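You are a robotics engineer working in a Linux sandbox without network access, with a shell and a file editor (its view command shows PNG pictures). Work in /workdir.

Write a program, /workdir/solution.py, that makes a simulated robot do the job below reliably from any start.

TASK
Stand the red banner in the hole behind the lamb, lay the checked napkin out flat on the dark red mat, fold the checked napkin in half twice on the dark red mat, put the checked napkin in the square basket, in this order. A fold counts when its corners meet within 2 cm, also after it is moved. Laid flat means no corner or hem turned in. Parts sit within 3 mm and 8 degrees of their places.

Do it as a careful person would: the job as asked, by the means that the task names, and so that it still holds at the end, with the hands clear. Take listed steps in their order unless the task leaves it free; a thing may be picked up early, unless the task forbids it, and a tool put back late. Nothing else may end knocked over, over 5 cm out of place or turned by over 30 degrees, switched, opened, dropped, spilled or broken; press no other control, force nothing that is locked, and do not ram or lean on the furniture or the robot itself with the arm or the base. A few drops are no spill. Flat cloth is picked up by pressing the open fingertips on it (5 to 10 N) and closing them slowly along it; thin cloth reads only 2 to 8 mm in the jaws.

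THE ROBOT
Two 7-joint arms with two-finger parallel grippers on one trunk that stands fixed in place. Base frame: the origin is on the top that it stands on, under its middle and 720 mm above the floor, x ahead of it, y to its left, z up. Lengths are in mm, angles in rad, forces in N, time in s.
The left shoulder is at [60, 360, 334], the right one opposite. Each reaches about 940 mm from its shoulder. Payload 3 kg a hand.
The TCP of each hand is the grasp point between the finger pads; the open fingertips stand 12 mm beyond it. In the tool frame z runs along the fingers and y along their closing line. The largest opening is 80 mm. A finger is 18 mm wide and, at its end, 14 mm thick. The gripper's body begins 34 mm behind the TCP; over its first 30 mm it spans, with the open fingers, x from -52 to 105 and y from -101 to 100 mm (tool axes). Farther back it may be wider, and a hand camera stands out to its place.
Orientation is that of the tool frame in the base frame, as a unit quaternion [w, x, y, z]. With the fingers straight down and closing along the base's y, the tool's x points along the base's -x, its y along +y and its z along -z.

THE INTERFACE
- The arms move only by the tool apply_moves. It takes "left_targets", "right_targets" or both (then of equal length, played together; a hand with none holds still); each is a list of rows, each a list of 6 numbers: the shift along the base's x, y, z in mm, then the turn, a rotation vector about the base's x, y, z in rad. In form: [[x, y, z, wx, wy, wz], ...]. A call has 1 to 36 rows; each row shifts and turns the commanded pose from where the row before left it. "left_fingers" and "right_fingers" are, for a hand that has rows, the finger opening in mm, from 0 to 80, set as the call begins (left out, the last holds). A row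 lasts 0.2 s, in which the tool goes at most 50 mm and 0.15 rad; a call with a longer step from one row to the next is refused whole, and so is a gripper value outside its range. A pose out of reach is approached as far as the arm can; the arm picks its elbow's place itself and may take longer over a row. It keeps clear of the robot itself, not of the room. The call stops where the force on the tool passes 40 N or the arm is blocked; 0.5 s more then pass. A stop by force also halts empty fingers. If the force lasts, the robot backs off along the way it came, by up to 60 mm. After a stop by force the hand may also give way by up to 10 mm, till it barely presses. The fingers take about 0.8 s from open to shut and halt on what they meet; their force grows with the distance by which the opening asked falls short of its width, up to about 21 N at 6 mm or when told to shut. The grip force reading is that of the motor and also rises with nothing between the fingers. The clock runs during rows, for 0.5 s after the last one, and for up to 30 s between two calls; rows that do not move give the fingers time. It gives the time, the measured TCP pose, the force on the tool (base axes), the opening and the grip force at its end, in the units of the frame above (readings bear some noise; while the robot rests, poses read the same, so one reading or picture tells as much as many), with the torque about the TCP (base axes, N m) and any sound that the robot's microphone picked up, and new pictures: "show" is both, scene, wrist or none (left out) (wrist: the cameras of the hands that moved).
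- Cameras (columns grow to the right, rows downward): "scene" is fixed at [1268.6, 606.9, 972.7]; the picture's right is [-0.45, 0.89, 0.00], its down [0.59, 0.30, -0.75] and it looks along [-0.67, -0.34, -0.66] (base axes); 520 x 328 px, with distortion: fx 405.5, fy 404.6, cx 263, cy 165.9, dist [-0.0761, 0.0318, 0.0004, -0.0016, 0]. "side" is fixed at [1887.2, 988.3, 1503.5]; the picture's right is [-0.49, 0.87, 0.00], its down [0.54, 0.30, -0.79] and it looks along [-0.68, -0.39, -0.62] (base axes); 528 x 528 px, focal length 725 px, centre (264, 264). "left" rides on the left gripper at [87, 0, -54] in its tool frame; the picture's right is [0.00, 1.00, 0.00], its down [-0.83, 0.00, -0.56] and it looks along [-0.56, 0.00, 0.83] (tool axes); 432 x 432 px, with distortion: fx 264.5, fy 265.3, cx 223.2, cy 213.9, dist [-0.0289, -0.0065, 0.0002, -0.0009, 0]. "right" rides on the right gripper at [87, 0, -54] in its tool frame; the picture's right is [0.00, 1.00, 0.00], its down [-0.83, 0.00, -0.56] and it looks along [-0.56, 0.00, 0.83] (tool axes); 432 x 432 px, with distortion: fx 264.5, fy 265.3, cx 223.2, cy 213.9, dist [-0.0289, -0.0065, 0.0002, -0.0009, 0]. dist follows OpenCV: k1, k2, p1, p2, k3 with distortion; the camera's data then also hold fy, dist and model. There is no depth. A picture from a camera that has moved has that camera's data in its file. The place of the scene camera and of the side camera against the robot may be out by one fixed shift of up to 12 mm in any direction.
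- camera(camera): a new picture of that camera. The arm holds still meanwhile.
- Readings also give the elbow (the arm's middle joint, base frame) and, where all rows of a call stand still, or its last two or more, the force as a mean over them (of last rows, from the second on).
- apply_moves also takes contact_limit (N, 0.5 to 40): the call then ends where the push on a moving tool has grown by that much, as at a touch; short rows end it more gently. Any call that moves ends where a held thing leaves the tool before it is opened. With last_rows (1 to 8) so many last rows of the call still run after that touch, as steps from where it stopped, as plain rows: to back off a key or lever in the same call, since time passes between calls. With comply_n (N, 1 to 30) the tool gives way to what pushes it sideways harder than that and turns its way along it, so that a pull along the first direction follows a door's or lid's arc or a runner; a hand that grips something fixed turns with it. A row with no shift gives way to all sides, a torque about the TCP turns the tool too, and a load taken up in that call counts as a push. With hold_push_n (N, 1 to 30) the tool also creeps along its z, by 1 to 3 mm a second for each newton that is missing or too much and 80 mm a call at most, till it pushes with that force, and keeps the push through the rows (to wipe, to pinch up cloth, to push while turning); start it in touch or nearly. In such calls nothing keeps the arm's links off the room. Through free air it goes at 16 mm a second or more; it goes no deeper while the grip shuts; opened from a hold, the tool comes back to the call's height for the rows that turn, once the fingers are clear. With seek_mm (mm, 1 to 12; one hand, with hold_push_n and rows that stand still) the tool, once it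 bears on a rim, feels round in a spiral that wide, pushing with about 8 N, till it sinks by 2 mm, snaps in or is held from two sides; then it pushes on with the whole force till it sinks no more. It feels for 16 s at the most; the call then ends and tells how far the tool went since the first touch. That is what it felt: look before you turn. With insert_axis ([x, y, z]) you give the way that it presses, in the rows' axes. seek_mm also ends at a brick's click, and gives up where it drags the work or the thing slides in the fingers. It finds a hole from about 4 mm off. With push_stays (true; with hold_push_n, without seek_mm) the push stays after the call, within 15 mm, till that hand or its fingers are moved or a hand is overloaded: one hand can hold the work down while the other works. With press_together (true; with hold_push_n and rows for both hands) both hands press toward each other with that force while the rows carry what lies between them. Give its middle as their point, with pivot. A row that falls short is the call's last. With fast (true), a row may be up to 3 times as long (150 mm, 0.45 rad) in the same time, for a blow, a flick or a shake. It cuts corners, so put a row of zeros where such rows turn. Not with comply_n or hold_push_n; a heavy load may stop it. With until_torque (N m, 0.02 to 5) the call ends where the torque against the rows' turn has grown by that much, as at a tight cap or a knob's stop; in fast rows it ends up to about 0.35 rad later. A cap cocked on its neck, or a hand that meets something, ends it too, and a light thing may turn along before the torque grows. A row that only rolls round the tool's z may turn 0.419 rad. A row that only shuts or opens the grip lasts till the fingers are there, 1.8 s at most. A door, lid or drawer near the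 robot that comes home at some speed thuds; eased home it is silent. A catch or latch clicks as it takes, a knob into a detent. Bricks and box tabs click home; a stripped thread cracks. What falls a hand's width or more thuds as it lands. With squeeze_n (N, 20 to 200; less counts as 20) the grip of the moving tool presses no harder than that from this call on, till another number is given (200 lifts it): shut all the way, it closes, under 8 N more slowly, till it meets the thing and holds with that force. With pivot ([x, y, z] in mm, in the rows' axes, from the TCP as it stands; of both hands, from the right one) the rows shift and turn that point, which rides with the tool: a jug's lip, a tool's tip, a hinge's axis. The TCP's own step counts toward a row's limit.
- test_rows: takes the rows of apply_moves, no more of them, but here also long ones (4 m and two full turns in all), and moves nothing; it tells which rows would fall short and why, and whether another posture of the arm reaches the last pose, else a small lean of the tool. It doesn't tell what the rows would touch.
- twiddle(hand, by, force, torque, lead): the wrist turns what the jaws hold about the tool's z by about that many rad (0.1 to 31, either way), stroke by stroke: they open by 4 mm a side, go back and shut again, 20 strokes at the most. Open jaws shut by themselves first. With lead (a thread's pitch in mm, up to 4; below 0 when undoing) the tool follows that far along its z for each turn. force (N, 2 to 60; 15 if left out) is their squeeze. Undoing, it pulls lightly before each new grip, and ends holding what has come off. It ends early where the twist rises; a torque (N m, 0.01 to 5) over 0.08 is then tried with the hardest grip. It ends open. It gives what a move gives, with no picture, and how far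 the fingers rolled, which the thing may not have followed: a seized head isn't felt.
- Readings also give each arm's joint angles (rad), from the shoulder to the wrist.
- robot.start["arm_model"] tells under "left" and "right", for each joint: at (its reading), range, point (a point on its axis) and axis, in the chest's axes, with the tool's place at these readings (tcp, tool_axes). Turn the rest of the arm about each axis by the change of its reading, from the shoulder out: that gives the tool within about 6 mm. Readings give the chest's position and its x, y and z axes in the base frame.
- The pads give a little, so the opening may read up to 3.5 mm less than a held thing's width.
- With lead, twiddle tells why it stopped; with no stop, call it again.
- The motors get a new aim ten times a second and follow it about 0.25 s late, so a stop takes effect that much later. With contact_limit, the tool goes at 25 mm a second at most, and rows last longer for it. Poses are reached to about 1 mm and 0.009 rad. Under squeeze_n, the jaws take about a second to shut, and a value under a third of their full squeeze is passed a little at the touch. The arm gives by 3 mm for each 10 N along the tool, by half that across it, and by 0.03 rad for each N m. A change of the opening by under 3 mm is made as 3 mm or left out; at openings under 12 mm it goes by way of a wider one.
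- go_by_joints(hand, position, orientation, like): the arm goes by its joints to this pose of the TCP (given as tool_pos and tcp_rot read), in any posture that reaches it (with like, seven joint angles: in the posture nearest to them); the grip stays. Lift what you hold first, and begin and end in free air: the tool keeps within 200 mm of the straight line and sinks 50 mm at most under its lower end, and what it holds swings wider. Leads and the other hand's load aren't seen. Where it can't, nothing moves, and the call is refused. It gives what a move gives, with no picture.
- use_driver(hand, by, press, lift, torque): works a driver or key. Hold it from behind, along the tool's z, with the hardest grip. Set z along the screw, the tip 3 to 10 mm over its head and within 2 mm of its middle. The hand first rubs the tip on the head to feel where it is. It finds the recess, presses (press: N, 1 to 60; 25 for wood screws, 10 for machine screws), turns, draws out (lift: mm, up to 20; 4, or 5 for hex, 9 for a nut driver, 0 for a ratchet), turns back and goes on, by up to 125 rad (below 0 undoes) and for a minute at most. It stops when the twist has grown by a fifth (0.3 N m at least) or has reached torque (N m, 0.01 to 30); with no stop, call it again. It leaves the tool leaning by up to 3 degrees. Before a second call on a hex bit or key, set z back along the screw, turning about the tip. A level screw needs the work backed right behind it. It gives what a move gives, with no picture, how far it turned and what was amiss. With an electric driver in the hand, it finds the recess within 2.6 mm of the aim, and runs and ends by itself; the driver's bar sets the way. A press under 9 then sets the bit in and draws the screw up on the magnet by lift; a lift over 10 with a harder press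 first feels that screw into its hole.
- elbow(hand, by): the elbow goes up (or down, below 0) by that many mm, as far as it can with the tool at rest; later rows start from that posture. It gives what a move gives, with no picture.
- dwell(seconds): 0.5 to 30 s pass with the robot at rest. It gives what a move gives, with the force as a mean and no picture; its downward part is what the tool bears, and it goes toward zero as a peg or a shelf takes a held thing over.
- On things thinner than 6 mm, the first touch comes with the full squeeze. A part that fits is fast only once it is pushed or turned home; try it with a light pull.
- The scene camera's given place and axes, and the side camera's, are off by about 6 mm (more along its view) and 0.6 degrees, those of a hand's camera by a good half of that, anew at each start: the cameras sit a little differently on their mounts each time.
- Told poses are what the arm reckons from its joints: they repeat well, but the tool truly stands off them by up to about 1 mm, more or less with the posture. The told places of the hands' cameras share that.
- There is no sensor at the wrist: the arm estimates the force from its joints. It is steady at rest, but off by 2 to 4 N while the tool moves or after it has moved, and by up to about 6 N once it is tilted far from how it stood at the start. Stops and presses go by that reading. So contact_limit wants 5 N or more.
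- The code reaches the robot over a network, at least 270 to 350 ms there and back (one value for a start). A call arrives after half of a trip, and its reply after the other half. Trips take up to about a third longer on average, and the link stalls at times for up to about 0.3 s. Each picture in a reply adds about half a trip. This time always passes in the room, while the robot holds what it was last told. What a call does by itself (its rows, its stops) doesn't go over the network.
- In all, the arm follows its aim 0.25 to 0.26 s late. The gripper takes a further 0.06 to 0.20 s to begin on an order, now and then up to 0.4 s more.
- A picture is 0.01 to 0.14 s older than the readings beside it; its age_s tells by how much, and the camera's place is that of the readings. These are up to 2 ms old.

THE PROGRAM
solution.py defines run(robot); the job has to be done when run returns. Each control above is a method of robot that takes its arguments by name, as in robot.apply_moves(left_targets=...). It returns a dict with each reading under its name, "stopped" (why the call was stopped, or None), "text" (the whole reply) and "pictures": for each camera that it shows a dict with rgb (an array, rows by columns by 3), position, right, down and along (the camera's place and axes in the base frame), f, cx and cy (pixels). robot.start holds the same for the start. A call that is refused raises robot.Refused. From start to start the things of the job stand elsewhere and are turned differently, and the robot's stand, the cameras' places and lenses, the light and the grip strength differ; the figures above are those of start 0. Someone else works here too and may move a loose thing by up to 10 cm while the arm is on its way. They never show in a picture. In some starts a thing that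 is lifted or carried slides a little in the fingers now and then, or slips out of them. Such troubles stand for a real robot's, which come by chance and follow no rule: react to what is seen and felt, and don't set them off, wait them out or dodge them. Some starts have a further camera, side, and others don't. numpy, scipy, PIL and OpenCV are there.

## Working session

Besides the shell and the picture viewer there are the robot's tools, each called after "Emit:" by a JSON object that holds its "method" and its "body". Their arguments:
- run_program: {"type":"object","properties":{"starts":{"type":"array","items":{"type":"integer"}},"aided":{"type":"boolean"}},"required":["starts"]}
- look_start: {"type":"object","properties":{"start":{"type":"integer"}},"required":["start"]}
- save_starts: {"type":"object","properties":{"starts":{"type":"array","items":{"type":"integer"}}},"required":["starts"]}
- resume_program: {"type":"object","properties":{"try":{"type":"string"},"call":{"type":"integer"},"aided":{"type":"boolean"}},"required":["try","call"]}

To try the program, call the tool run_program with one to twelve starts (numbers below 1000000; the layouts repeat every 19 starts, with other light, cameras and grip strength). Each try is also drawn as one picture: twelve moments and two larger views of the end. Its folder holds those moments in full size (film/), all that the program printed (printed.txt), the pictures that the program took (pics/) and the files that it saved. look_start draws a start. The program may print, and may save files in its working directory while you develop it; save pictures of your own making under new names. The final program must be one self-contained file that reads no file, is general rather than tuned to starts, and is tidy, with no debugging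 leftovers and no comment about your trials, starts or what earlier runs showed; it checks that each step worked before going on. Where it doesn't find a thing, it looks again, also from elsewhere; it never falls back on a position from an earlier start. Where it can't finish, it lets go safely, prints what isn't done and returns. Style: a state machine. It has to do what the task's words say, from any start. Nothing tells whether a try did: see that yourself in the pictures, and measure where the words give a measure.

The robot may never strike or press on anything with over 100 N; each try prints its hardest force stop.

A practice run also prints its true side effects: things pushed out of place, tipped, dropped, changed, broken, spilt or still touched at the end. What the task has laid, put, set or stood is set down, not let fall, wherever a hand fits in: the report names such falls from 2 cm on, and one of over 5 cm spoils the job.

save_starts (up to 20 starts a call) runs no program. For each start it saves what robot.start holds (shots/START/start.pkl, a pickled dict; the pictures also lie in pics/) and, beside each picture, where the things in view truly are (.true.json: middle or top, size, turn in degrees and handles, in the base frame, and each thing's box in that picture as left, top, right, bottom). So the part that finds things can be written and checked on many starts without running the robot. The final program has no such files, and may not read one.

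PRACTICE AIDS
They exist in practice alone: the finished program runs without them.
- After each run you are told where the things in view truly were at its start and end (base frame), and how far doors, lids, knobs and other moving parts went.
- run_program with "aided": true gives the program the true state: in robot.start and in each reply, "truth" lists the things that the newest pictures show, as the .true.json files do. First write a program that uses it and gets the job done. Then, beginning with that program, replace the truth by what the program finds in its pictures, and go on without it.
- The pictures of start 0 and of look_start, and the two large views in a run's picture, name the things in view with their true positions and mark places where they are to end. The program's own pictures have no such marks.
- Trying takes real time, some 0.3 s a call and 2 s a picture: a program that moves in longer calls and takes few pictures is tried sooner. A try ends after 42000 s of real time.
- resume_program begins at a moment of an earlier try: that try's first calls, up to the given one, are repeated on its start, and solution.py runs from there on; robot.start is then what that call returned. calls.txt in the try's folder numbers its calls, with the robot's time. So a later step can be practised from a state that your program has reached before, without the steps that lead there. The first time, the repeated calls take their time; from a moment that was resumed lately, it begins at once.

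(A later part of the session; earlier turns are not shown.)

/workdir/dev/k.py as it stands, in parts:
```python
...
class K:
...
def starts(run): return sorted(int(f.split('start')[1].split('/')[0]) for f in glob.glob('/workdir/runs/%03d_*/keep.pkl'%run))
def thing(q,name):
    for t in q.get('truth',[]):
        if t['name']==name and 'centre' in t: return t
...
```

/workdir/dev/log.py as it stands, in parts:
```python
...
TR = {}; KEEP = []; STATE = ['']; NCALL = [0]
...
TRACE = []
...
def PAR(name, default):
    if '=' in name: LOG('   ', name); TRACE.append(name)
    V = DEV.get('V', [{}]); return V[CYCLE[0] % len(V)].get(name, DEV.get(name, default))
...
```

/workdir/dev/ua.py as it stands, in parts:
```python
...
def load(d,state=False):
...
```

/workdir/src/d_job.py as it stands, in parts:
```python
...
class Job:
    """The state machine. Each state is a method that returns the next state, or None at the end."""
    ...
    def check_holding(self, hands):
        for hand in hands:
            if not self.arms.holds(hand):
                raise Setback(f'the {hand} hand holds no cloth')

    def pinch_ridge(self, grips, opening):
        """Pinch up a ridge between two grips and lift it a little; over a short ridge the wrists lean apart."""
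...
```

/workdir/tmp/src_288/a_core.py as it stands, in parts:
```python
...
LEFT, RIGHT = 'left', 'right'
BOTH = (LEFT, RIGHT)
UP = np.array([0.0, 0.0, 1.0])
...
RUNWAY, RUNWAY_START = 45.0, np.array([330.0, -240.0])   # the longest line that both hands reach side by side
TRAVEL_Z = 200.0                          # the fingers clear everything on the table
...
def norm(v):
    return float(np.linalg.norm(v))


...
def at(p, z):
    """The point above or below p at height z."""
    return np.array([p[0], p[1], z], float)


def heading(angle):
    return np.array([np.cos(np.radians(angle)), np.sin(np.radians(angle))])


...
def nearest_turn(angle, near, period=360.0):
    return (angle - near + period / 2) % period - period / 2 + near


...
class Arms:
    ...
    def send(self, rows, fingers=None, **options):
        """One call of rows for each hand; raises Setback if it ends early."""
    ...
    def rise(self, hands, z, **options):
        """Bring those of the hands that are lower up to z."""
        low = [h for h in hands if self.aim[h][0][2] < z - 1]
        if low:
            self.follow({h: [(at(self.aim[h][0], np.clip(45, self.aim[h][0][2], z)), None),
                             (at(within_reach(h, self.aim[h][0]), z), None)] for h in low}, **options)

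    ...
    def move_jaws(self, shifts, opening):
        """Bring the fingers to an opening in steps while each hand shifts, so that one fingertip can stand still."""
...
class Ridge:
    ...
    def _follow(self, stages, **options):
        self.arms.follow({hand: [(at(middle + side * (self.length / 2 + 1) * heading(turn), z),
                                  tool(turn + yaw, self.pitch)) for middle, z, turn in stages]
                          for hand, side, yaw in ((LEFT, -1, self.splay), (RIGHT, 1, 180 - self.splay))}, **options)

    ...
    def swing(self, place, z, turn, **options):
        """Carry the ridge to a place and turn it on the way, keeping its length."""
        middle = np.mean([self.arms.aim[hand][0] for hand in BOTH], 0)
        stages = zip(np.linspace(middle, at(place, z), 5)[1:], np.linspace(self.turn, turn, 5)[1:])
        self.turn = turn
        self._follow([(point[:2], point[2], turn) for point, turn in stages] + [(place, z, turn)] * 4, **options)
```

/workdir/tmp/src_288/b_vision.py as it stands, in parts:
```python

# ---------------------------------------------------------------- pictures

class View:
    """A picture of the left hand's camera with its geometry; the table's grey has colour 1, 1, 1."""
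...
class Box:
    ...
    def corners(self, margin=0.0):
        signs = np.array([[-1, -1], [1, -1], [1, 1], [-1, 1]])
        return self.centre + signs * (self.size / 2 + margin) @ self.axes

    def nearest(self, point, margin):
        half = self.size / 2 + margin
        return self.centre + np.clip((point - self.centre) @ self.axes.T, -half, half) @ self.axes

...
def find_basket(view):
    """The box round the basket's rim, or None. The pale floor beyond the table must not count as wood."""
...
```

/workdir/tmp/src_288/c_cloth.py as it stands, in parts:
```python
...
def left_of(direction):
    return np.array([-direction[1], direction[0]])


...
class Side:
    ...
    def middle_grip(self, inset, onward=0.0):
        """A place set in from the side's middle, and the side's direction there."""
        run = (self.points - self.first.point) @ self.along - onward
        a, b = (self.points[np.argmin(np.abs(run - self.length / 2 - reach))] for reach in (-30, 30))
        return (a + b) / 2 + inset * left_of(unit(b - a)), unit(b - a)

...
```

```bash
cd /workdir && grep -n "picture" src/a_core.py | head -8; cat > dev/x112.py <<'E'

def _mark(tag):
    C = np.array(TR['checked napkin']['own_corners']); M = np.array([at(heading(45), 0), at(heading(135), 0), UP])
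    print(tag + '%d' % max(norm(a - b) for a, b in combinations(C, 2)), ''.join('(%d,%d,%d)' % tuple(np.round(M @ (C[i] - C[2]))) for i in (0, 3, 1)), end=' ')
def fold_again(self):
    hems, arms = self.napkin.side(90), self.arms
    grip, _ = hems.middle_grip(PAR('inset', 4), PAR('on', 1))
    opposite = grip + 124 * left_of(hems.along) + PAR('skew', 3) * hems.along
    ridge = self.pinch_ridge([(grip, hems.along), (opposite, hems.along)], 46)
    start, facing, drop = self.mat.nearest(RUNWAY_START, -45), RUNWAY, 150
    self.arms.rise(BOTH, drop + 20, step=18)
    ridge.length += PAR('taut', 0); ridge.splay = PAR('splay', 0); ridge.pitch += PAR('pitch', 0)
    ridge.swing(start, drop + 20, nearest_turn(facing + 90, -45, 180), step=20, picture=True); _mark('H')
    self.check_holding(BOTH)
    if PAR('pause', 0): arms.send({LEFT: [[0] * 6] * PAR('pause', 0)}, show='wrist'); _mark('P')
    descent = drop * np.array([(0.07, 1.03), (0.47, 0.88), (0.8, 0.67), (1.1, 0.39)])
    way = PAR('way', [*descent, (drop + 45, 30), (drop + 65, 24), (drop + 75, 22)])
    side, turn = PAR('side', 0) * np.array([0, .3, .55, .8, .9, 1, 1]), PAR('turn', 0) * np.array([0, 0, 0, .3, .7, 1, 1])
    ridge._follow([(start + d * heading(facing) + s * heading(facing + 90), z, ridge.turn + t) for (d, z), s, t in zip(way, side, turn)], step=[14] * 6 + [4])
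    self.arms.move_jaws({h: at(10 * heading(facing), 0) for h in BOTH}, 28)
    self.arms.rise(BOTH, TRAVEL_Z, step=25)
    self.napkin, self.trailing = (start + 160 * heading(RUNWAY), 220), RUNWAY + 135
    return self.inspect_napkin
Job.fold_again = fold_again
_nc, _cc = Job.nip_corners, Job.check_corners
def nip_corners(self):
    if self.history[-2] == 'inspect_napkin':
        _mark('F')
        if PAR('stop', 0): raise Stop
    return _nc(self)
def check_corners(self):
    nxt = _cc(self); laid = 'lay_in_basket' in self.history; _mark('L' if laid else 'N')
    if laid: del TRACE[1:]; raise Stop
    return nxt
Job.nip_corners, Job.check_corners = nip_corners, check_corners
E
./mk.sh "{'first':583%19,'R':[{'pause':5},{'on':5,'skew':-4},{'side':25},{'side':-25},{'on':-3,'skew':9},{'taut':-8}]}" dev/x112.py; python3 -c "import solution"; grep -n "def follow" -A3 src/a_core.py
```

```text
165:    def follow(self, paths, step=45.0, fingers=None, picture=False, slack=12.0):
187:            options = {'show': 'wrist'} if picture and last >= total else {}
165:    def follow(self, paths, step=45.0, fingers=None, picture=False, slack=12.0):
166-        """Lead each hand through its (position, rotation) waypoints; None keeps the last one.
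167-
168-        step is the length of a row: one number, or one for each waypoint.
```

Emit:
{"method": "run_program", "body": {"starts": [583,584,585,586,587,588,589,590,591,592,593,594], "aided": true}}

```text
start 583: the program ran to its end; ended at 452 s after 150 calls; force stops 0; side effects: napkin basket was pushed out of place; picture: runs/292_start583/film.png
truly, at the start (base frame, mm): plaster lamb middle [285.0, 226.0, 40.0], turned -171.0 degrees; easter banner middle [445.0, 206.0, 73.0], turned -69.0 degrees; checked napkin middle [599.0, 322.0, 11.0], its own corners [[504.0, 440.0, 1.0], [507.0, 224.0, 1.0], [690.0, 192.0, 1.0], [683.0, 427.0, 1.0]], 48% lying open; dark red mat top [447.0, -157.0, 4.0], turned -90.0 degrees; square basket top [361.0, 413.0, 5.0], turned -90.0 degrees; banner block middle [435.0, 232.0, 12.0], turned -69.0 degrees; dark red mat middle [447.0, -157.0, 2.0], turned -90.0 degrees; white egg middle [546.0, 742.0, 71.0], turned 0.0 degrees; square basket middle [361.0, 413.0, 15.0], turned -90.0 degrees; dye bowl middle [290.0, 750.0, 80.0], turned 0.0 degrees; white egg middle [494.0, 794.0, 71.0], turned 0.0 degrees; boiled egg tray middle [520.0, 820.0, 50.0], turned 90.0 degrees; white egg middle [546.0, 846.0, 71.0], turned 0.0 degrees
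truly, at the end (base frame, mm): plaster lamb middle [285.0, 226.0, 40.0], turned -171.0 degrees; easter banner middle [355.0, 222.0, 71.0], turned -23.0 degrees; checked napkin middle [599.0, 16.0, 16.0], its own corners [[508.0, 37.0, 10.0], [511.0, 24.0, 12.0], [511.0, 24.0, 10.0], [509.0, 29.0, 14.0]], 25% lying open; dark red mat top [447.0, -157.0, 4.0], turned -90.0 degrees; square basket top [612.0, 19.0, 9.0], turned -137.0 degrees; square basket middle [612.0, 19.0, 19.0], turned -137.0 degrees; dark red mat middle [447.0, -157.0, 2.0], turned -90.0 degrees; banner block middle [435.0, 231.0, 12.0], turned -68.0 degrees; small t-shirt middle [369.0, -584.0, 52.0], its own corners (two of the hem, then the upper outer ends) [[479.0, -559.0, 55.0], [476.0, -634.0, 49.0], [397.0, -651.0, 51.0], [400.0, -521.0, 52.0]], the middle of its top edge [480.0, -582.0, 51.0], 29% lying open; folded t-shirt middle [376.0, -582.0, 31.0], turned -89.0 degrees; folded t-shirt middle [387.0, -589.0, 10.0], turned -91.0 degrees
H25 (16,16,5)(16,11,2)(-4,-1,8) P25 (17,16,5)(18,10,1)(-2,-1,9) F29 (18,23,0)(8,11,0)(5,-4,3) N20 (9,16,6)(4,10,1)(2,-2,1) N19 (10,16,7)(1,6,2)(1,0,1) L13 (7,11,0)(2,5,4)(0,0,2) {pause:5} [0.25/13 g8] t=452 real 747

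start 584: the program ran to its end; ended at 439 s after 140 calls; force stops 0; side effects: napkin basket was pushed out of place; picture: runs/292_start584/film.png
truly, at the start (base frame, mm): plaster lamb middle [251.0, 217.0, 40.0], turned -159.0 degrees; easter banner middle [406.0, 202.0, 73.0], turned -100.0 degrees; checked napkin middle [599.0, 322.0, 11.0], its own corners [[504.0, 440.0, 1.0], [507.0, 224.0, 1.0], [690.0, 192.0, 1.0], [683.0, 427.0, 1.0]], 48% lying open; dark red mat top [420.0, -154.0, 4.0], turned -91.0 degrees; square basket top [361.0, 413.0, 5.0], turned -90.0 degrees; square basket middle [361.0, 413.0, 15.0], turned -90.0 degrees; white egg middle [546.0, 742.0, 71.0], turned 0.0 degrees; dye bowl middle [290.0, 750.0, 80.0], turned 0.0 degrees; white egg middle [494.0, 794.0, 71.0], turned 0.0 degrees; boiled egg tray middle [520.0, 820.0, 50.0], turned 90.0 degrees; white egg middle [546.0, 846.0, 71.0], turned 0.0 degrees; banner block middle [411.0, 229.0, 12.0], turned -100.0 degrees; dark red mat middle [420.0, -154.0, 2.0], turned -91.0 degrees; white egg middle [494.0, 898.0, 71.0], turned 0.0 degrees
truly, at the end (base frame, mm): plaster lamb middle [250.0, 217.0, 40.0], turned -159.0 degrees; easter banner middle [315.0, 218.0, 71.0], turned -35.0 degrees; checked napkin middle [605.0, 12.0, 21.0], its own corners [[517.0, 31.0, 10.0], [515.0, 18.0, 14.0], [514.0, 20.0, 15.0], [517.0, 22.0, 11.0]], 23% lying open; dark red mat top [420.0, -154.0, 4.0], turned -91.0 degrees; square basket top [611.0, 18.0, 9.0], turned -137.0 degrees; square basket middle [611.0, 18.0, 19.0], turned -137.0 degrees; dark red mat middle [420.0, -154.0, 2.0], turned -91.0 degrees; banner block middle [408.0, 229.0, 12.0],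 turned -99.0 degrees; small t-shirt middle [369.0, -584.0, 52.0], its own corners (two of the hem, then the upper outer ends) [[479.0, -559.0, 55.0], [476.0, -634.0, 49.0], [397.0, -651.0, 51.0], [400.0, -521.0, 52.0]], the middle of its top edge [480.0, -582.0, 51.0], 29% lying open; folded t-shirt middle [376.0, -582.0, 31.0], turned -89.0 degrees; folded t-shirt middle [387.0, -589.0, 10.0], turned -91.0 degrees
H32 (27,17,5)(26,13,1)(4,0,9) F25 (17,18,-2)(6,3,-2)(6,-4,1) N12 (6,6,-3)(1,1,-2)(1,-5,0) L13 (10,6,-5)(4,-1,-4)(-1,-2,-1) {on:5,skew:-4} [0.23/14 g11] t=438 real 714

start 585: the program ran to its end; ended at 453 s after 142 calls; force stops 0; side effects: napkin basket was pushed out of place; picture: runs/292_start585/film.png
truly, at the start (base frame, mm): plaster lamb middle [286.0, 211.0, 40.0], turned -159.0 degrees; easter banner middle [460.0, 209.0, 73.0], turned -105.0 degrees; checked napkin middle [599.0, 322.0, 11.0], its own corners [[504.0, 440.0, 1.0], [507.0, 224.0, 1.0], [690.0, 192.0, 1.0], [683.0, 427.0, 1.0]], 48% lying open; dark red mat top [432.0, -155.0, 4.0], turned -90.0 degrees; square basket top [361.0, 413.0, 5.0], turned -90.0 degrees; dark red mat middle [432.0, -155.0, 2.0], turned -90.0 degrees; square basket middle [361.0, 413.0, 15.0], turned -90.0 degrees; white egg middle [546.0, 742.0, 71.0], turned 0.0 degrees; banner block middle [467.0, 235.0, 12.0], turned -105.0 degrees; dye bowl middle [290.0, 750.0, 80.0], turned 0.0 degrees; white egg middle [494.0, 794.0, 71.0], turned 0.0 degrees; boiled egg tray middle [520.0, 820.0, 50.0], turned 90.0 degrees; white egg middle [546.0, 846.0, 71.0], turned 0.0 degrees
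truly, at the end (base frame, mm): plaster lamb middle [286.0, 211.0, 40.0], turned -159.0 degrees; easter banner middle [352.0, 215.0, 71.0], turned -25.0 degrees; checked napkin middle [587.0, 48.0, 16.0], its own corners [[495.0, 53.0, 17.0], [498.0, 56.0, 15.0], [490.0, 49.0, 27.0], [496.0, 46.0, 13.0]], 25% lying open; dark red mat top [432.0, -155.0, 4.0], turned -90.0 degrees; square basket top [591.0, 41.0, 9.0], turned -135.0 degrees; square basket middle [591.0, 41.0, 19.0], turned -135.0 degrees; banner block middle [467.0, 235.0, 12.0], turned -105.0 degrees; dark red mat middle [432.0, -155.0, 2.0], turned -90.0 degrees; small t-shirt middle [369.0, -584.0, 52.0], its own corners (two of the hem, then the upper outer ends) [[479.0, -559.0, 55.0], [476.0, -634.0, 49.0], [397.0, -651.0, 51.0], [400.0, -521.0, 52.0]], the middle of its top edge [480.0, -582.0, 51.0], 29% lying open; folded t-shirt middle [376.0, -582.0, 31.0], turned -89.0 degrees; folded t-shirt middle [387.0, -589.0, 10.0], turned -91.0 degrees
H23 (13,13,6)(13,4,2)(-7,1,9) F21 (19,8,-1)(4,-7,-1)(6,-4,1) N9 (6,-3,-2)(3,-7,-3)(6,1,1) L16 (6,-1,-10)(2,-6,-14)(11,-1,-12) {side:25} [0.25/16 g12] t=453 real 755

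start 586: the program ran to its end; ended at 432 s after 141 calls; force stops 0; side effects: napkin basket was pushed out of place; picture: runs/292_start586/film.png
truly, at the start (base frame, mm): plaster lamb middle [229.0, 228.0, 40.0], turned -163.0 degrees; easter banner middle [341.0, 224.0, 73.0], turned -95.0 degrees; checked napkin middle [599.0, 322.0, 11.0], its own corners [[504.0, 440.0, 1.0], [507.0, 224.0, 1.0], [690.0, 192.0, 1.0], [683.0, 427.0, 1.0]], 48% lying open; dark red mat top [404.0, -149.0, 4.0], turned -91.0 degrees; square basket top [361.0, 413.0, 5.0], turned -90.0 degrees; square basket middle [361.0, 413.0, 15.0], turned -90.0 degrees; white egg middle [546.0, 742.0, 71.0], turned 0.0 degrees; dark red mat middle [404.0, -149.0, 2.0], turned -91.0 degrees; white egg middle [494.0, 794.0, 71.0], turned 0.0 degrees; dye bowl middle [290.0, 750.0, 80.0], turned 0.0 degrees; banner block middle [343.0, 251.0, 12.0], turned -95.0 degrees; boiled egg tray middle [520.0, 820.0, 50.0], turned 90.0 degrees
truly, at the end (base frame, mm): plaster lamb middle [229.0, 228.0, 40.0], turned -163.0 degrees; easter banner middle [294.0, 227.0, 71.0], turned -34.0 degrees; checked napkin middle [617.0, 13.0, 17.0], its own corners [[523.0, 15.0, 16.0], [526.0, 8.0, 14.0], [524.0, 10.0, 14.0], [522.0, 13.0, 15.0]], 25% lying open; dark red mat top [404.0, -149.0, 4.0], turned -91.0 degrees; square basket top [622.0, 9.0, 9.0], turned -135.0 degrees; square basket middle [622.0, 9.0, 19.0], turned -135.0 degrees; dark red mat middle [404.0, -149.0, 2.0], turned -91.0 degrees; small t-shirt middle [369.0, -584.0, 52.0], its own corners (two of the hem, then the upper outer ends) [[479.0, -559.0, 55.0], [476.0, -634.0, 49.0], [397.0, -651.0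, 51.0], [400.0, -521.0, 52.0]], the middle of its top edge [480.0, -582.0, 51.0], 29% lying open; folded t-shirt middle [376.0, -582.0, 31.0], turned -89.0 degrees; folded t-shirt middle [387.0, -589.0, 10.0], turned -91.0 degrees; banner block middle [341.0, 251.0, 12.0], turned -93.0 degrees
H24 (15,19,6)(15,18,4)(0,0,10) F28 (16,24,-2)(6,14,-2)(7,-1,1) N18 (5,11,5)(-1,9,2)(0,-7,4) L7 (3,4,2)(1,4,1)(0,-3,0) {side:-25} [0.25/8 g5] t=432 real 693

start 587: the program ran to its end; ended at 431 s after 139 calls; force stops 0; side effects: napkin basket was pushed out of place; picture: runs/292_start587/film.png
truly, at the start (base frame, mm): plaster lamb middle [267.0, 217.0, 40.0], turned -179.0 degrees; easter banner middle [392.0, 206.0, 73.0], turned -73.0 degrees; checked napkin middle [599.0, 322.0, 11.0], its own corners [[504.0, 440.0, 1.0], [507.0, 224.0, 1.0], [690.0, 192.0, 1.0], [683.0, 427.0, 1.0]], 48% lying open; dark red mat top [424.0, -152.0, 4.0], turned -92.0 degrees; square basket top [361.0, 413.0, 5.0], turned -90.0 degrees; square basket middle [361.0, 413.0, 15.0], turned -90.0 degrees; banner block middle [383.0, 232.0, 12.0], turned -73.0 degrees; white egg middle [546.0, 742.0, 71.0], turned 0.0 degrees; dark red mat middle [424.0, -152.0, 2.0], turned -92.0 degrees; dye bowl middle [290.0, 750.0, 80.0], turned 0.0 degrees; white egg middle [494.0, 794.0, 71.0], turned 0.0 degrees; boiled egg tray middle [520.0, 820.0, 50.0], turned 90.0 degrees; white egg middle [546.0, 846.0, 71.0], turned 0.0 degrees
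truly, at the end (base frame, mm): plaster lamb middle [267.0, 217.0, 40.0], turned -179.0 degrees; easter banner middle [336.0, 204.0, 71.0], turned -28.0 degrees; checked napkin middle [605.0, 13.0, 21.0], its own corners [[515.0, 34.0, 24.0], [516.0, 23.0, 19.0], [514.0, 25.0, 16.0], [518.0, 27.0, 13.0]], 23% lying open; dark red mat top [424.0, -152.0, 4.0], turned -92.0 degrees; square basket top [610.0, 22.0, 9.0], turned -137.0 degrees; square basket middle [610.0, 22.0, 19.0], turned -137.0 degrees; dark red mat middle [424.0, -152.0, 2.0], turned -92.0 degrees; banner block middle [383.0, 231.0, 12.0], turned -73.0 degrees; small t-shirt middle [369.0, -584.0, 52.0], its own corners (two of the hem, then the upper outer ends) [[479.0, -559.0, 55.0], [476.0, -634.0, 49.0], [397.0, -651.0, 51.0], [400.0, -521.0, 52.0]], the middle of its top edge [480.0, -582.0, 51.0], 29% lying open; folded t-shirt middle [376.0, -582.0, 31.0], turned -89.0 degrees; folded t-shirt middle [387.0, -589.0, 10.0], turned -91.0 degrees
H29 (18,13,3)(18,13,1)(-3,-7,4) F18 (5,13,0)(2,2,0)(0,-4,4) N8 (1,5,1)(1,1,-1)(1,-3,4) L13 (7,6,8)(4,-1,-3)(0,-3,3) {on:-3,skew:9} [0.23/13 g14] t=431 real 755

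start 588: the program ran to its end; ended at 427 s after 138 calls; force stops 0; side effects: napkin basket was pushed out of place; picture: runs/292_start588/film.png
truly, at the start (base frame, mm): plaster lamb middle [271.0, 226.0, 40.0], turned 153.0 degrees; easter banner middle [408.0, 218.0, 73.0], turned -81.0 degrees; checked napkin middle [599.0, 322.0, 11.0], its own corners [[504.0, 440.0, 1.0], [507.0, 224.0, 1.0], [690.0, 192.0, 1.0], [683.0, 427.0, 1.0]], 48% lying open; dark red mat top [406.0, -148.0, 4.0], turned -91.0 degrees; square basket top [361.0, 413.0, 5.0], turned -90.0 degrees; square basket middle [361.0, 413.0, 15.0], turned -90.0 degrees; banner block middle [404.0, 245.0, 12.0], turned -81.0 degrees; dark red mat middle [406.0, -148.0, 2.0], turned -91.0 degrees; white egg middle [546.0, 742.0, 71.0], turned 0.0 degrees
truly, at the end (base frame, mm): plaster lamb middle [271.0, 226.0, 40.0], turned 153.0 degrees; easter banner middle [334.0, 192.0, 71.0], turned -30.0 degrees; checked napkin middle [604.0, 35.0, 19.0], its own corners [[509.0, 36.0, 20.0], [512.0, 32.0, 18.0], [516.0, 31.0, 17.0], [511.0, 34.0, 20.0]], 25% lying open; dark red mat top [406.0, -148.0, 4.0], turned -91.0 degrees; square basket top [612.0, 22.0, 9.0], turned -136.0 degrees; square basket middle [612.0, 22.0, 19.0], turned -136.0 degrees; dark red mat middle [406.0, -148.0, 2.0], turned -91.0 degrees; banner block middle [404.0, 245.0, 12.0], turned -81.0 degrees; small t-shirt middle [369.0, -584.0, 52.0], its own corners (two of the hem, then the upper outer ends) [[479.0, -559.0, 55.0], [476.0, -634.0, 49.0], [397.0, -651.0, 51.0], [400.0, -521.0, 52.0]], the middle of its top edge [480.0, -582.0, 51.0], 29% lying open; folded t-shirt middle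 [376.0, -582.0, 31.0], turned -89.0 degrees; folded t-shirt middle [387.0, -589.0, 10.0], turned -91.0 degrees
H32 (16,23,5)(17,17,2)(-9,4,9) F36 (23,28,-5)(10,14,-5)(5,2,-1) N9 (2,8,4)(-2,6,2)(-2,2,1) L9 (-1,8,3)(-1,6,3)(-2,4,1) {taut:-8} [0.25/9 g3] t=427 real 680

start 589: the program ran to its end; ended at 474 s after 147 calls; force stops 0; side effects: napkin basket was pushed out of place; picture: runs/292_start589/film.png
truly, at the start (base frame, mm): plaster lamb middle [226.0, 230.0, 40.0], turned 152.0 degrees; easter banner middle [435.0, 214.0, 73.0], turned -84.0 degrees; checked napkin middle [599.0, 322.0, 11.0], its own corners [[504.0, 440.0, 1.0], [507.0, 224.0, 1.0], [690.0, 192.0, 1.0], [683.0, 427.0, 1.0]], 48% lying open; dark red mat top [447.0, -151.0, 4.0], turned -90.0 degrees; square basket top [361.0, 413.0, 5.0], turned -90.0 degrees; square basket middle [361.0, 413.0, 15.0], turned -90.0 degrees; banner block middle [432.0, 241.0, 12.0], turned -84.0 degrees; dark red mat middle [447.0, -151.0, 2.0], turned -90.0 degrees; dye bowl middle [290.0, 750.0, 80.0], turned 0.0 degrees; white egg middle [546.0, 742.0, 71.0], turned 0.0 degrees; white egg middle [494.0, 794.0, 71.0], turned 0.0 degrees
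truly, at the end (base frame, mm): plaster lamb middle [226.0, 231.0, 40.0], turned 152.0 degrees; easter banner middle [287.0, 192.0, 71.0], turned -43.0 degrees; checked napkin middle [600.0, 31.0, 18.0], its own corners [[511.0, 39.0, 10.0], [509.0, 33.0, 15.0], [510.0, 34.0, 15.0], [509.0, 36.0, 16.0]], 25% lying open; dark red mat top [447.0, -151.0, 4.0], turned -90.0 degrees; square basket top [605.0, 24.0, 9.0], turned -135.0 degrees; square basket middle [605.0, 24.0, 19.0], turned -135.0 degrees; dark red mat middle [447.0, -151.0, 2.0], turned -90.0 degrees; banner block middle [429.0, 241.0, 12.0], turned -83.0 degrees; small t-shirt middle [369.0, -584.0, 52.0], its own corners (two of the hem, then the upper outer ends) [[479.0, -559.0, 55.0], [476.0, -634.0, 49.0], [397.0, -651.0, 51.0], [400.0, -521.0, 52.0]], the middle of its top edge [480.0, -582.0, 51.0], 29% lying open; folded t-shirt middle [376.0, -582.0, 31.0], turned -89.0 degrees; folded t-shirt middle [387.0, -589.0, 10.0], turned -91.0 degrees
H24 (15,15,6)(13,17,3)(-4,-1,9) P22 (14,14,5)(13,16,3)(-2,-1,9) F22 (13,18,0)(5,11,0)(6,-1,3) N9 (5,6,-1)(1,6,3)(1,-2,2) L8 (4,3,-5)(1,2,1)(-1,0,0) {pause:5} [0.25/8 g13] t=474 real 749

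start 590: the program ran to its end; ended at 459 s after 147 calls; force stops 0; side effects: napkin basket was pushed out of place; picture: runs/292_start590/film.png
truly, at the start (base frame, mm): plaster lamb middle [292.0, 217.0, 40.0], turned 162.0 degrees; easter banner middle [437.0, 200.0, 73.0], turned -83.0 degrees; checked napkin middle [599.0, 322.0, 11.0], its own corners [[504.0, 440.0, 1.0], [507.0, 224.0, 1.0], [690.0, 192.0, 1.0], [683.0, 427.0, 1.0]], 48% lying open; dark red mat top [414.0, -150.0, 4.0], turned -90.0 degrees; square basket top [361.0, 413.0, 5.0], turned -90.0 degrees; square basket middle [361.0, 413.0, 15.0], turned -90.0 degrees; dark red mat middle [414.0, -150.0, 2.0], turned -90.0 degrees; banner block middle [433.0, 227.0, 12.0], turned -83.0 degrees; white egg middle [546.0, 742.0, 71.0], turned 0.0 degrees; dye bowl middle [290.0, 750.0, 80.0], turned 0.0 degrees
truly, at the end (base frame, mm): plaster lamb middle [291.0, 217.0, 40.0], turned 162.0 degrees; easter banner middle [358.0, 189.0, 71.0], turned -31.0 degrees; checked napkin middle [612.0, 18.0, 20.0], its own corners [[520.0, 29.0, 15.0], [519.0, 33.0, 26.0], [520.0, 23.0, 16.0], [520.0, 25.0, 12.0]], 24% lying open; dark red mat top [414.0, -150.0, 4.0], turned -90.0 degrees; square basket top [619.0, 17.0, 9.0], turned -139.0 degrees; square basket middle [619.0, 17.0, 19.0], turned -139.0 degrees; dark red mat middle [414.0, -150.0, 2.0], turned -90.0 degrees; banner block middle [434.0, 227.0, 12.0], turned -84.0 degrees; small t-shirt middle [369.0, -584.0, 52.0], its own corners (two of the hem, then the upper outer ends) [[479.0, -559.0, 55.0], [476.0, -634.0, 49.0], [397.0, -651.0, 51.0], [400.0, -521.0, 52.0]], the middle of its top edge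 [480.0, -582.0, 51.0], 29% lying open; folded t-shirt middle [376.0, -582.0, 31.0], turned -89.0 degrees; folded t-shirt middle [387.0, -589.0, 10.0], turned -91.0 degrees
H28 (24,14,3)(24,10,2)(5,6,14) F24 (13,21,-1)(6,7,-1)(14,6,3) N11 (5,6,-8)(4,4,-7)(7,3,3) L16 (4,4,-1)(1,1,-4)(6,8,10) {on:5,skew:-4} [0.24/16 g18] t=458 real 731

start 591: the program ran to its end; ended at 421 s after 138 calls; force stops 0; side effects: napkin basket was pushed out of place; picture: runs/292_start591/film.png
truly, at the start (base frame, mm): plaster lamb middle [277.0, 204.0, 40.0], turned -178.0 degrees; easter banner middle [411.0, 214.0, 73.0], turned -78.0 degrees; checked napkin middle [599.0, 322.0, 11.0], its own corners [[504.0, 440.0, 1.0], [507.0, 224.0, 1.0], [690.0, 192.0, 1.0], [683.0, 427.0, 1.0]], 48% lying open; dark red mat top [414.0, -145.0, 4.0], turned -89.0 degrees; square basket top [361.0, 413.0, 5.0], turned -90.0 degrees; square basket middle [361.0, 413.0, 15.0], turned -90.0 degrees; banner block middle [406.0, 241.0, 12.0], turned -78.0 degrees; white egg middle [546.0, 742.0, 71.0], turned 0.0 degrees; dark red mat middle [414.0, -145.0, 2.0], turned -89.0 degrees; white egg middle [494.0, 794.0, 71.0], turned 0.0 degrees; dye bowl middle [290.0, 750.0, 80.0], turned 0.0 degrees; boiled egg tray middle [520.0, 820.0, 50.0], turned 90.0 degrees; white egg middle [546.0, 846.0, 71.0], turned 0.0 degrees
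truly, at the end (base frame, mm): plaster lamb middle [277.0, 204.0, 40.0], turned -177.0 degrees; easter banner middle [345.0, 192.0, 71.0], turned -30.0 degrees; checked napkin middle [578.0, 54.0, 21.0], its own corners [[488.0, 50.0, 17.0], [492.0, 54.0, 16.0], [481.0, 45.0, 22.0], [493.0, 43.0, 10.0]], 23% lying open; dark red mat top [414.0, -145.0, 4.0], turned -89.0 degrees; square basket top [587.0, 44.0, 9.0], turned -136.0 degrees; square basket middle [587.0, 44.0, 19.0], turned -136.0 degrees; banner block middle [406.0, 240.0, 12.0], turned -78.0 degrees; dark red mat middle [414.0, -145.0, 2.0], turned -89.0 degrees; small t-shirt middle [369.0, -584.0, 52.0], its own corners (two of the hem, then the upper outer ends) [[479.0, -559.0, 55.0], [476.0, -634.0, 49.0], [397.0, -651.0, 51.0], [400.0, -521.0, 52.0]], the middle of its top edge [480.0, -582.0, 51.0], 29% lying open; folded t-shirt middle [376.0, -582.0, 31.0], turned -89.0 degrees; folded t-shirt middle [387.0, -589.0, 10.0], turned -91.0 degrees
H27 (24,11,1)(23,13,1)(-1,2,7) F18 (14,11,-3)(4,-2,-3)(5,-1,3) N18 (6,-1,-8)(4,-7,-17)(6,1,-7) L17 (8,-1,-5)(7,-10,-12)(14,-1,-6) {side:25} [0.23/17 g19] t=420 real 715

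start 592: the program ran to its end; ended at 441 s after 142 calls; force stops 0; side effects: napkin basket was pushed out of place; picture: runs/292_start592/film.png
truly, at the start (base frame, mm): plaster lamb middle [225.0, 224.0, 40.0], turned 161.0 degrees; easter banner middle [430.0, 217.0, 73.0], turned -98.0 degrees; checked napkin middle [599.0, 322.0, 11.0], its own corners [[504.0, 440.0, 1.0], [507.0, 224.0, 1.0], [690.0, 192.0, 1.0], [683.0, 427.0, 1.0]], 48% lying open; dark red mat top [419.0, -157.0, 4.0], turned -89.0 degrees; square basket top [361.0, 413.0, 5.0], turned -90.0 degrees; square basket middle [361.0, 413.0, 15.0], turned -90.0 degrees; dye bowl middle [290.0, 750.0, 80.0], turned 0.0 degrees; white egg middle [546.0, 742.0, 71.0], turned 0.0 degrees; white egg middle [494.0, 794.0, 71.0], turned 0.0 degrees; boiled egg tray middle [520.0, 820.0, 50.0], turned 90.0 degrees; banner block middle [433.0, 244.0, 12.0], turned -98.0 degrees; white egg middle [546.0, 846.0, 71.0], turned 0.0 degrees; dark red mat middle [419.0, -157.0, 2.0], turned -89.0 degrees; white egg middle [494.0, 898.0, 71.0], turned 0.0 degrees; dye bowl middle [290.0, 920.0, 80.0], turned 0.0 degrees
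truly, at the end (base frame, mm): plaster lamb middle [224.0, 225.0, 40.0], turned 162.0 degrees; easter banner middle [289.0, 196.0, 71.0], turned -35.0 degrees; checked napkin middle [618.0, 3.0, 19.0], its own corners [[528.0, 22.0, 15.0], [529.0, 11.0, 13.0], [529.0, 15.0, 13.0], [528.0, 18.0, 10.0]], 23% lying open; dark red mat top [419.0, -157.0, 4.0], turned -89.0 degrees; square basket top [626.0, 7.0, 9.0], turned -135.0 degrees; square basket middle [626.0, 7.0, 19.0], turned -135.0 degrees; dark red mat middle [419.0, -157.0, 2.0], turned -89.0 degrees; banner block middle [434.0, 244.0, 12.0], turned -98.0 degrees; small t-shirt middle [369.0, -584.0, 52.0], its own corners (two of the hem, then the upper outer ends) [[479.0, -559.0, 55.0], [476.0, -634.0, 49.0], [397.0, -651.0, 51.0], [400.0, -521.0, 52.0]], the middle of its top edge [480.0, -582.0, 51.0], 29% lying open; folded t-shirt middle [376.0, -582.0, 31.0], turned -89.0 degrees; folded t-shirt middle [387.0, -589.0, 10.0], turned -91.0 degrees
H23 (18,15,5)(18,13,2)(0,0,7) F29 (18,21,-1)(10,11,-1)(4,-5,2) N12 (4,6,4)(-1,3,-1)(-3,-4,1) L11 (4,6,2)(1,3,-3)(-3,-3,0) {side:-25} [0.23/11 g8] t=440 real 730

start 593: the program ran to its end; ended at 458 s after 151 calls; force stops 0; side effects: napkin basket was pushed out of place; picture: runs/292_start593/film.png
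truly, at the start (base frame, mm): plaster lamb middle [275.0, 246.0, 40.0], turned 169.0 degrees; easter banner middle [432.0, 209.0, 73.0], turned -103.0 degrees; checked napkin middle [599.0, 322.0, 11.0], its own corners [[504.0, 440.0, 1.0], [507.0, 224.0, 1.0], [690.0, 192.0, 1.0], [683.0, 427.0, 1.0]], 48% lying open; dark red mat top [438.0, -153.0, 4.0], turned -91.0 degrees; square basket top [361.0, 413.0, 5.0], turned -90.0 degrees; square basket middle [361.0, 413.0, 15.0], turned -90.0 degrees; dark red mat middle [438.0, -153.0, 2.0], turned -91.0 degrees; white egg middle [546.0, 742.0, 71.0], turned 0.0 degrees; dye bowl middle [290.0, 750.0, 80.0], turned 0.0 degrees; white egg middle [494.0, 794.0, 71.0], turned 0.0 degrees; banner block middle [438.0, 236.0, 12.0], turned -103.0 degrees; boiled egg tray middle [520.0, 820.0, 50.0], turned 90.0 degrees; white egg middle [546.0, 846.0, 71.0], turned 0.0 degrees
truly, at the end (base frame, mm): plaster lamb middle [276.0, 246.0, 40.0], turned 169.0 degrees; easter banner middle [345.0, 226.0, 71.0], turned -26.0 degrees; checked napkin middle [596.0, 33.0, 20.0], its own corners [[503.0, 39.0, 17.0], [508.0, 31.0, 15.0], [505.0, 32.0, 14.0], [508.0, 34.0, 12.0]], 25% lying open; dark red mat top [438.0, -153.0, 4.0], turned -91.0 degrees; square basket top [602.0, 33.0, 9.0], turned -132.0 degrees; square basket middle [602.0, 33.0, 19.0], turned -132.0 degrees; dark red mat middle [438.0, -153.0, 2.0], turned -91.0 degrees; banner block middle [437.0, 236.0, 12.0], turned -102.0 degrees; small t-shirt middle [369.0, -584.0, 52.0], its own corners (two of the hem, then the upper outer ends) [[479.0, -559.0, 55.0], [476.0, -634.0, 49.0], [397.0, -651.0, 51.0], [400.0, -521.0, 52.0]], the middle of its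 top edge [480.0, -582.0, 51.0], 29% lying open; folded t-shirt middle [376.0, -582.0, 31.0], turned -89.0 degrees; folded t-shirt middle [387.0, -589.0, 10.0], turned -91.0 degrees
H21 (7,18,3)(7,17,3)(-4,1,7) F19 (8,16,-1)(5,5,0)(4,-3,2) N9 (3,6,4)(-1,1,-2)(0,-3,0) bring_basket: stopped in row 23 (left hand): the held thing left the tool
N9 (3,6,4)(-1,1,-2)(0,-3,0) L9 (4,6,3)(4,-1,-2)(1,-3,1) {on:-3,skew:9} [0.25/10 g12] t=458 real 715

start 594: the program ran to its end; ended at 433 s after 138 calls; force stops 0; side effects: napkin basket was pushed out of place; picture: runs/292_start594/film.png
truly, at the start (base frame, mm): plaster lamb middle [269.0, 225.0, 40.0], turned 163.0 degrees; easter banner middle [439.0, 226.0, 73.0], turned -88.0 degrees; checked napkin middle [599.0, 322.0, 11.0], its own corners [[504.0, 440.0, 1.0], [507.0, 224.0, 1.0], [690.0, 192.0, 1.0], [683.0, 427.0, 1.0]], 48% lying open; dark red mat top [398.0, -149.0, 4.0], turned -90.0 degrees; square basket top [361.0, 413.0, 5.0], turned -90.0 degrees; square basket middle [361.0, 413.0, 15.0], turned -90.0 degrees; dark red mat middle [398.0, -149.0, 2.0], turned -90.0 degrees; white egg middle [546.0, 742.0, 71.0], turned 0.0 degrees; dye bowl middle [290.0, 750.0, 80.0], turned 0.0 degrees; banner block middle [438.0, 254.0, 12.0], turned -88.0 degrees; white egg middle [494.0, 794.0, 71.0], turned 0.0 degrees
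truly, at the end (base frame, mm): plaster lamb middle [268.0, 226.0, 40.0], turned 163.0 degrees; easter banner middle [332.0, 195.0, 71.0], turned -40.0 degrees; checked napkin middle [595.0, 35.0, 19.0], its own corners [[505.0, 31.0, 18.0], [504.0, 24.0, 18.0], [503.0, 28.0, 15.0], [507.0, 28.0, 12.0]], 24% lying open; dark red mat top [398.0, -149.0, 4.0], turned -90.0 degrees; square basket top [603.0, 30.0, 9.0], turned -134.0 degrees; square basket middle [603.0, 30.0, 19.0], turned -134.0 degrees; dark red mat middle [398.0, -149.0, 2.0], turned -90.0 degrees; banner block middle [436.0, 251.0, 12.0], turned -86.0 degrees; small t-shirt middle [369.0, -584.0, 52.0], its own corners (two of the hem, then the upper outer ends) [[479.0, -559.0, 55.0], [476.0, -634.0, 49.0], [397.0, -651.0, 51.0], [400.0, -521.0, 52.0]], the middle of its top edge [480.0, -582.0, 51.0], 29% lying open; folded t-shirt middle [376.0, -582.0, 31.0], turned -89.0 degrees; folded t-shirt middle [387.0, -589.0, 10.0], turned -91.0 degrees
H26 (16,16,6)(16,12,2)(1,-5,8) F27 (16,19,-1)(8,11,-1)(4,-5,2) N10 (5,5,2)(1,3,-5)(2,-5,1) L7 (4,1,3)(3,-3,-3)(-2,-4,3) {taut:-8} [0.24/8 g9] t=433 real 703
```

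```bash
cd /workdir && cat > dev/fac.py <<'E'
from k import *
import re
rows=[]
for run in map(int,sys.argv[1:]):
  for s in starts(run):
    L=open('/workdir/runs/%03d_start%d/log.txt'%(run,s)).read().split('\n')
    i=[n for n,l in enumerate(L) if l.startswith('== take_open_edge')]
    if len(i)!=1: continue
    i=i[0]; c0=int(L[i].split()[-1]); j=[n for n,l in enumerate(L) if n>i and l.startswith('== ')][0]
    if 'check_corners' not in L[j]: continue
    c1=int(L[j].split()[-1]); k=K(run,s)
    T=[(n,thing(q,'checked napkin')) for n,st,q in k.keep]; T=[(n,t) for n,t in T if t]
    A=np.array([t for n,t in T if n<=c0+1][-1]['own_corners']); tb=[t for n,t in T if n>c1][0]; B=np.array(tb['own_corners'])
    P=[[(h,np.array(eval(p)),float(w)) for h,p,w in re.findall(r'([lr]) (\[[^]]*\]) F\[[^]]*\] w([\d.]+)',l)] for l in L[i:j] if l.startswith('  #')]
    one=[p[0] for p in P if len(p)==1]; two=[p for p in P if len(p)==2]
    lg=[p for p in one if p[0]=='l' and p[2]<8 and p[1][2]<19.5]; rg=[p for p in one if p[0]=='r' and p[2]<8 and p[1][2]<21]
    q=lambda R:max(norm(a-b) for a,b in combinations(R,2))
    off=A-lg[-1][1]
    rows.append([s,q(B),q(A),-off[:,0].mean(),-off[:,0].max(),off[:,1].mean(),lg[-1][2],two[-1][0][2],len(lg),len(rg),rg[-1][2],norm((rg[-1][1]-lg[-1][1])[:2]),tb['top_z'],B[:,2].mean(),(B-two[-1][0][1])[:,0].mean(),(B-two[-1][0][1])[:,1].mean(),two[-1][0][1][2]])
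R=np.array(rows); N='s L N in inmin lat wl wl2 nl nr wr len top z bx by zl'.split()
print(len(R)); print(*('%s:%.2f(%.1f)'%(n,np.corrcoef(R[:,1],R[:,i])[0,1],R[:,i].mean()) for i,n in enumerate(N) if i>0))
print(*N)
R=R[np.argsort(-R[:,1])]
for r in list(R[:11])+list(R[-5:]): print(*('%g'%round(x,1) for x in r))
E
python3 dev/fac.py 264 268 282 292 2>&1 | grep -v Warn
```

```text
Traceback (most recent call last):
  File "/workdir/dev/fac.py", line 19, in <module>
    rows.append([s,q(B),q(A),-off[:,0].mean(),-off[:,0].max(),off[:,1].mean(),lg[-1][2],two[-1][0][2],len(lg),len(rg),rg[-1][2],norm((rg[-1][1]-lg[-1][1])[:2]),tb['top_z'],B[:,2].mean(),(B-two[-1][0][1])[:,0].mean(),(B-two[-1][0][1])[:,1].mean(),two[-1][0][1][2]])
                                                                                                                      ~~^^^^
IndexError: list index out of range
```

```bash
cd /workdir && sed -i "s/^    q=lambda R/    if not lg or not rg: print('skip',s); continue\n    q=lambda R/; s/w(\[\\\\d.\]+)/w(-?[\\\\d.]+)/; s/p\[1\]\[2\]<21\]/p[1][2]<21.5]/" dev/fac.py && python3 dev/fac.py 264 268 282 292 2>&1 | grep -v Warn
```

```text
  c /= stddev[:, None]
  c /= stddev[None, :]
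skip 593
46
L:1.00(13.7) N:0.29(11.1) in:-0.06(9.7) inmin:-0.04(6.6) lat:0.10(0.0) wl:-0.09(2.7) wl2:-0.08(2.7) nl:nan(1.0) nr:0.15(1.1) wr:0.02(2.1) len:-0.09(128.3) top:0.08(39.2) z:0.26(15.7) bx:-0.05(-11.2) by:-0.01(-2.1) zl:-0.03(26.0)
s L N in inmin lat wl wl2 nl nr wr len top z bx by zl
557 22.8 10 10.1 7.1 -0.2 2.6 2.6 1 1 2.6 130.6 39 22.8 -8 -5.4 25.7
528 21.6 11.8 10.5 9 2.2 2.6 2.6 1 1 2 129.3 41 18 -13.6 -2.9 26.2
561 21.3 6.9 9.6 7.6 -3.7 2.8 2.8 1 2 1.8 125 35 14.5 -12.4 -8.8 25.5
551 20.6 19.4 6.6 0.9 -0.4 3.2 3.2 1 1 2.2 138.4 33 16.5 -8.2 -1 25.8
563 20.1 11.8 11.3 8.8 1.8 2.7 2.7 1 1 2.3 123.7 38 17.8 -14 -0.2 26.1
507 19.6 11.6 9.9 7.9 0.4 2.9 2.9 1 1 2 126.8 45 11.2 -11.6 -4.8 26.4
564 19.4 10.4 9.6 6.6 1 2.6 2.6 1 1 1.9 126.1 44 15.2 -14.1 -3.4 26.5
565 19.2 18.5 7.6 0.6 3.1 2.2 1.9 1 1 2.2 122.7 43 23.5 -4.9 -0.2 25.5
567 19 16.1 6.8 0.8 -0.6 2 2 1 1 2 133.6 43 16.8 -5.5 2.6 25.3
516 17.8 12.5 11.6 10.3 0.9 2.6 2.6 1 1 2.3 125.1 39 14.2 -10 2.4 25.6
591 17.1 18.9 10.8 7 -3.4 3.2 3 1 1 2.2 122.8 42 16.2 -16.3 -1 25.8
594 7.8 10.3 9.5 5.5 2.8 3.7 3.7 1 1 1.9 126.2 38 15.8 -10.8 -4.5 25.8
570 7.5 6.6 9.6 6.9 -1.2 2.4 2.4 1 1 1.8 129.6 35 13 -12.2 -1.8 25.9
547 6.2 9.1 10.9 9.6 0.5 2.6 2.6 1 1 2.4 123.3 34 18.2 -11 -0.4 25.8
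527 6.1 7.8 9.4 5.9 0.6 2.7 2.7 1 1 3.3 129.7 40 14 -11.2 -0.4 25.5
552 5.9 6.8 10.8 10 -0.2 2.6 2.6 1 1 2.2 130.9 36 15 -9.5 -0.4 25.9
```

```bash
cd /workdir && cat > dev/gd.py <<'E'
# dataset of basket checks
from ua import *
U=[]
for run in (242,245,264,268,282,292):
    for s in starts(run):
        k=K(run,s); R=[(n,q) for n,st,q in k.keep if st=='check_corners' and 'left' in q['pictures']]; i=0
        for (n0,q0),(n1,q1) in zip(R,R[1:]):
            z0,z1=(q['pictures']['left']['position'][2] for q in (q0,q1)); t=thing(q1,'checked napkin') or thing(q0,'checked napkin')
            B=[thing(q,'square basket') for n,st,q in k.keep if n<=n1 and thing(q,'square basket')]
            if not(250<z0<400 and z1<170 and t and B) or norm(np.subtract(B[-1]['centre'],t['centre'])[:2])>60: continue
            b=None
            for n,st,q in k.keep:
                if n<=n1 and n>n1-150 and 'left' in q['pictures'] and q['pictures']['left']['position'][2]>500: last=q
            b=find_basket(View(last,k.white,k.err))
            if b: U.append(dict(id=(run,s,i),q0=q0,q1=q1,white=k.white,err=k.err,mat=k.mat.corners(),basket=b.corners(),C=np.array(t['own_corners']))); i+=1
E={int(l.split(' ',1)[0]):np.array(eval(l.split(' ',1)[1])) for l in open('/workdir/tmp/q288.txt')}
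for s,C in E.items():
    u=load('288_start%d'%s)[-1]; u['C']=C; u['id']=(288,s,0); U.append(u)
pickle.dump(U,open('/workdir/tmp/gd.pkl','wb')); print(len(U),sum(u['id'][2]<3 for u in U))
E
python3 dev/gd.py; sed -n '/^class Plan/,/^def \|^class [A-OQ-Z]/p' src/b_vision.py; grep -n "def channels" -A4 src/b_vision.py
```

```text
269 155
class Plan:
    """A square of a view, redrawn from straight above at the level of its centre."""

    def __init__(self, view, centre, half, cell=1.0):
        self.low, self.cell = np.asarray(centre[:2], float) - half, cell
        ticks = np.arange(0, 2 * half, cell)
        x, y = np.meshgrid(ticks + self.low[0], ticks + self.low[1])
        self.rgb, self.seen = view.sample(np.dstack([x, y, np.full_like(x, centre[2])]))

    def disc(self, diameter):
        size = int(diameter / self.cell) | 1
        return cv2.getStructuringElement(cv2.MORPH_ELLIPSE, (size, size))

    def closed(self, mask, diameter):
        return cv2.morphologyEx(mask.astype(np.uint8), cv2.MORPH_CLOSE, self.disc(diameter)) > 0

    def opened(self, mask, diameter):
        return cv2.morphologyEx(mask.astype(np.uint8), cv2.MORPH_OPEN, self.disc(diameter)) > 0

    def within(self, polygon):
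        mask = np.zeros(self.seen.shape, np.uint8)
        return cv2.fillPoly(mask, [np.round((polygon - self.low) / self.cell).astype(np.int32)], 1) > 0

    def outlines(self, mask):
        """The outlines of a mask's patches in the base frame, anticlockwise, the largest first."""
        found = cv2.findContours(mask.astype(np.uint8), cv2.RETR_EXTERNAL, cv2.CHAIN_APPROX_NONE)[0]
        found = sorted(found, key=cv2.contourArea, reverse=True)
        return [c[::-1, 0] * self.cell + self.low for c in found]


class Box:
132:def channels(rgb):
133-    return np.moveaxis(rgb, -1, 0)
134-
135-
136-def is_red(rgb):
```

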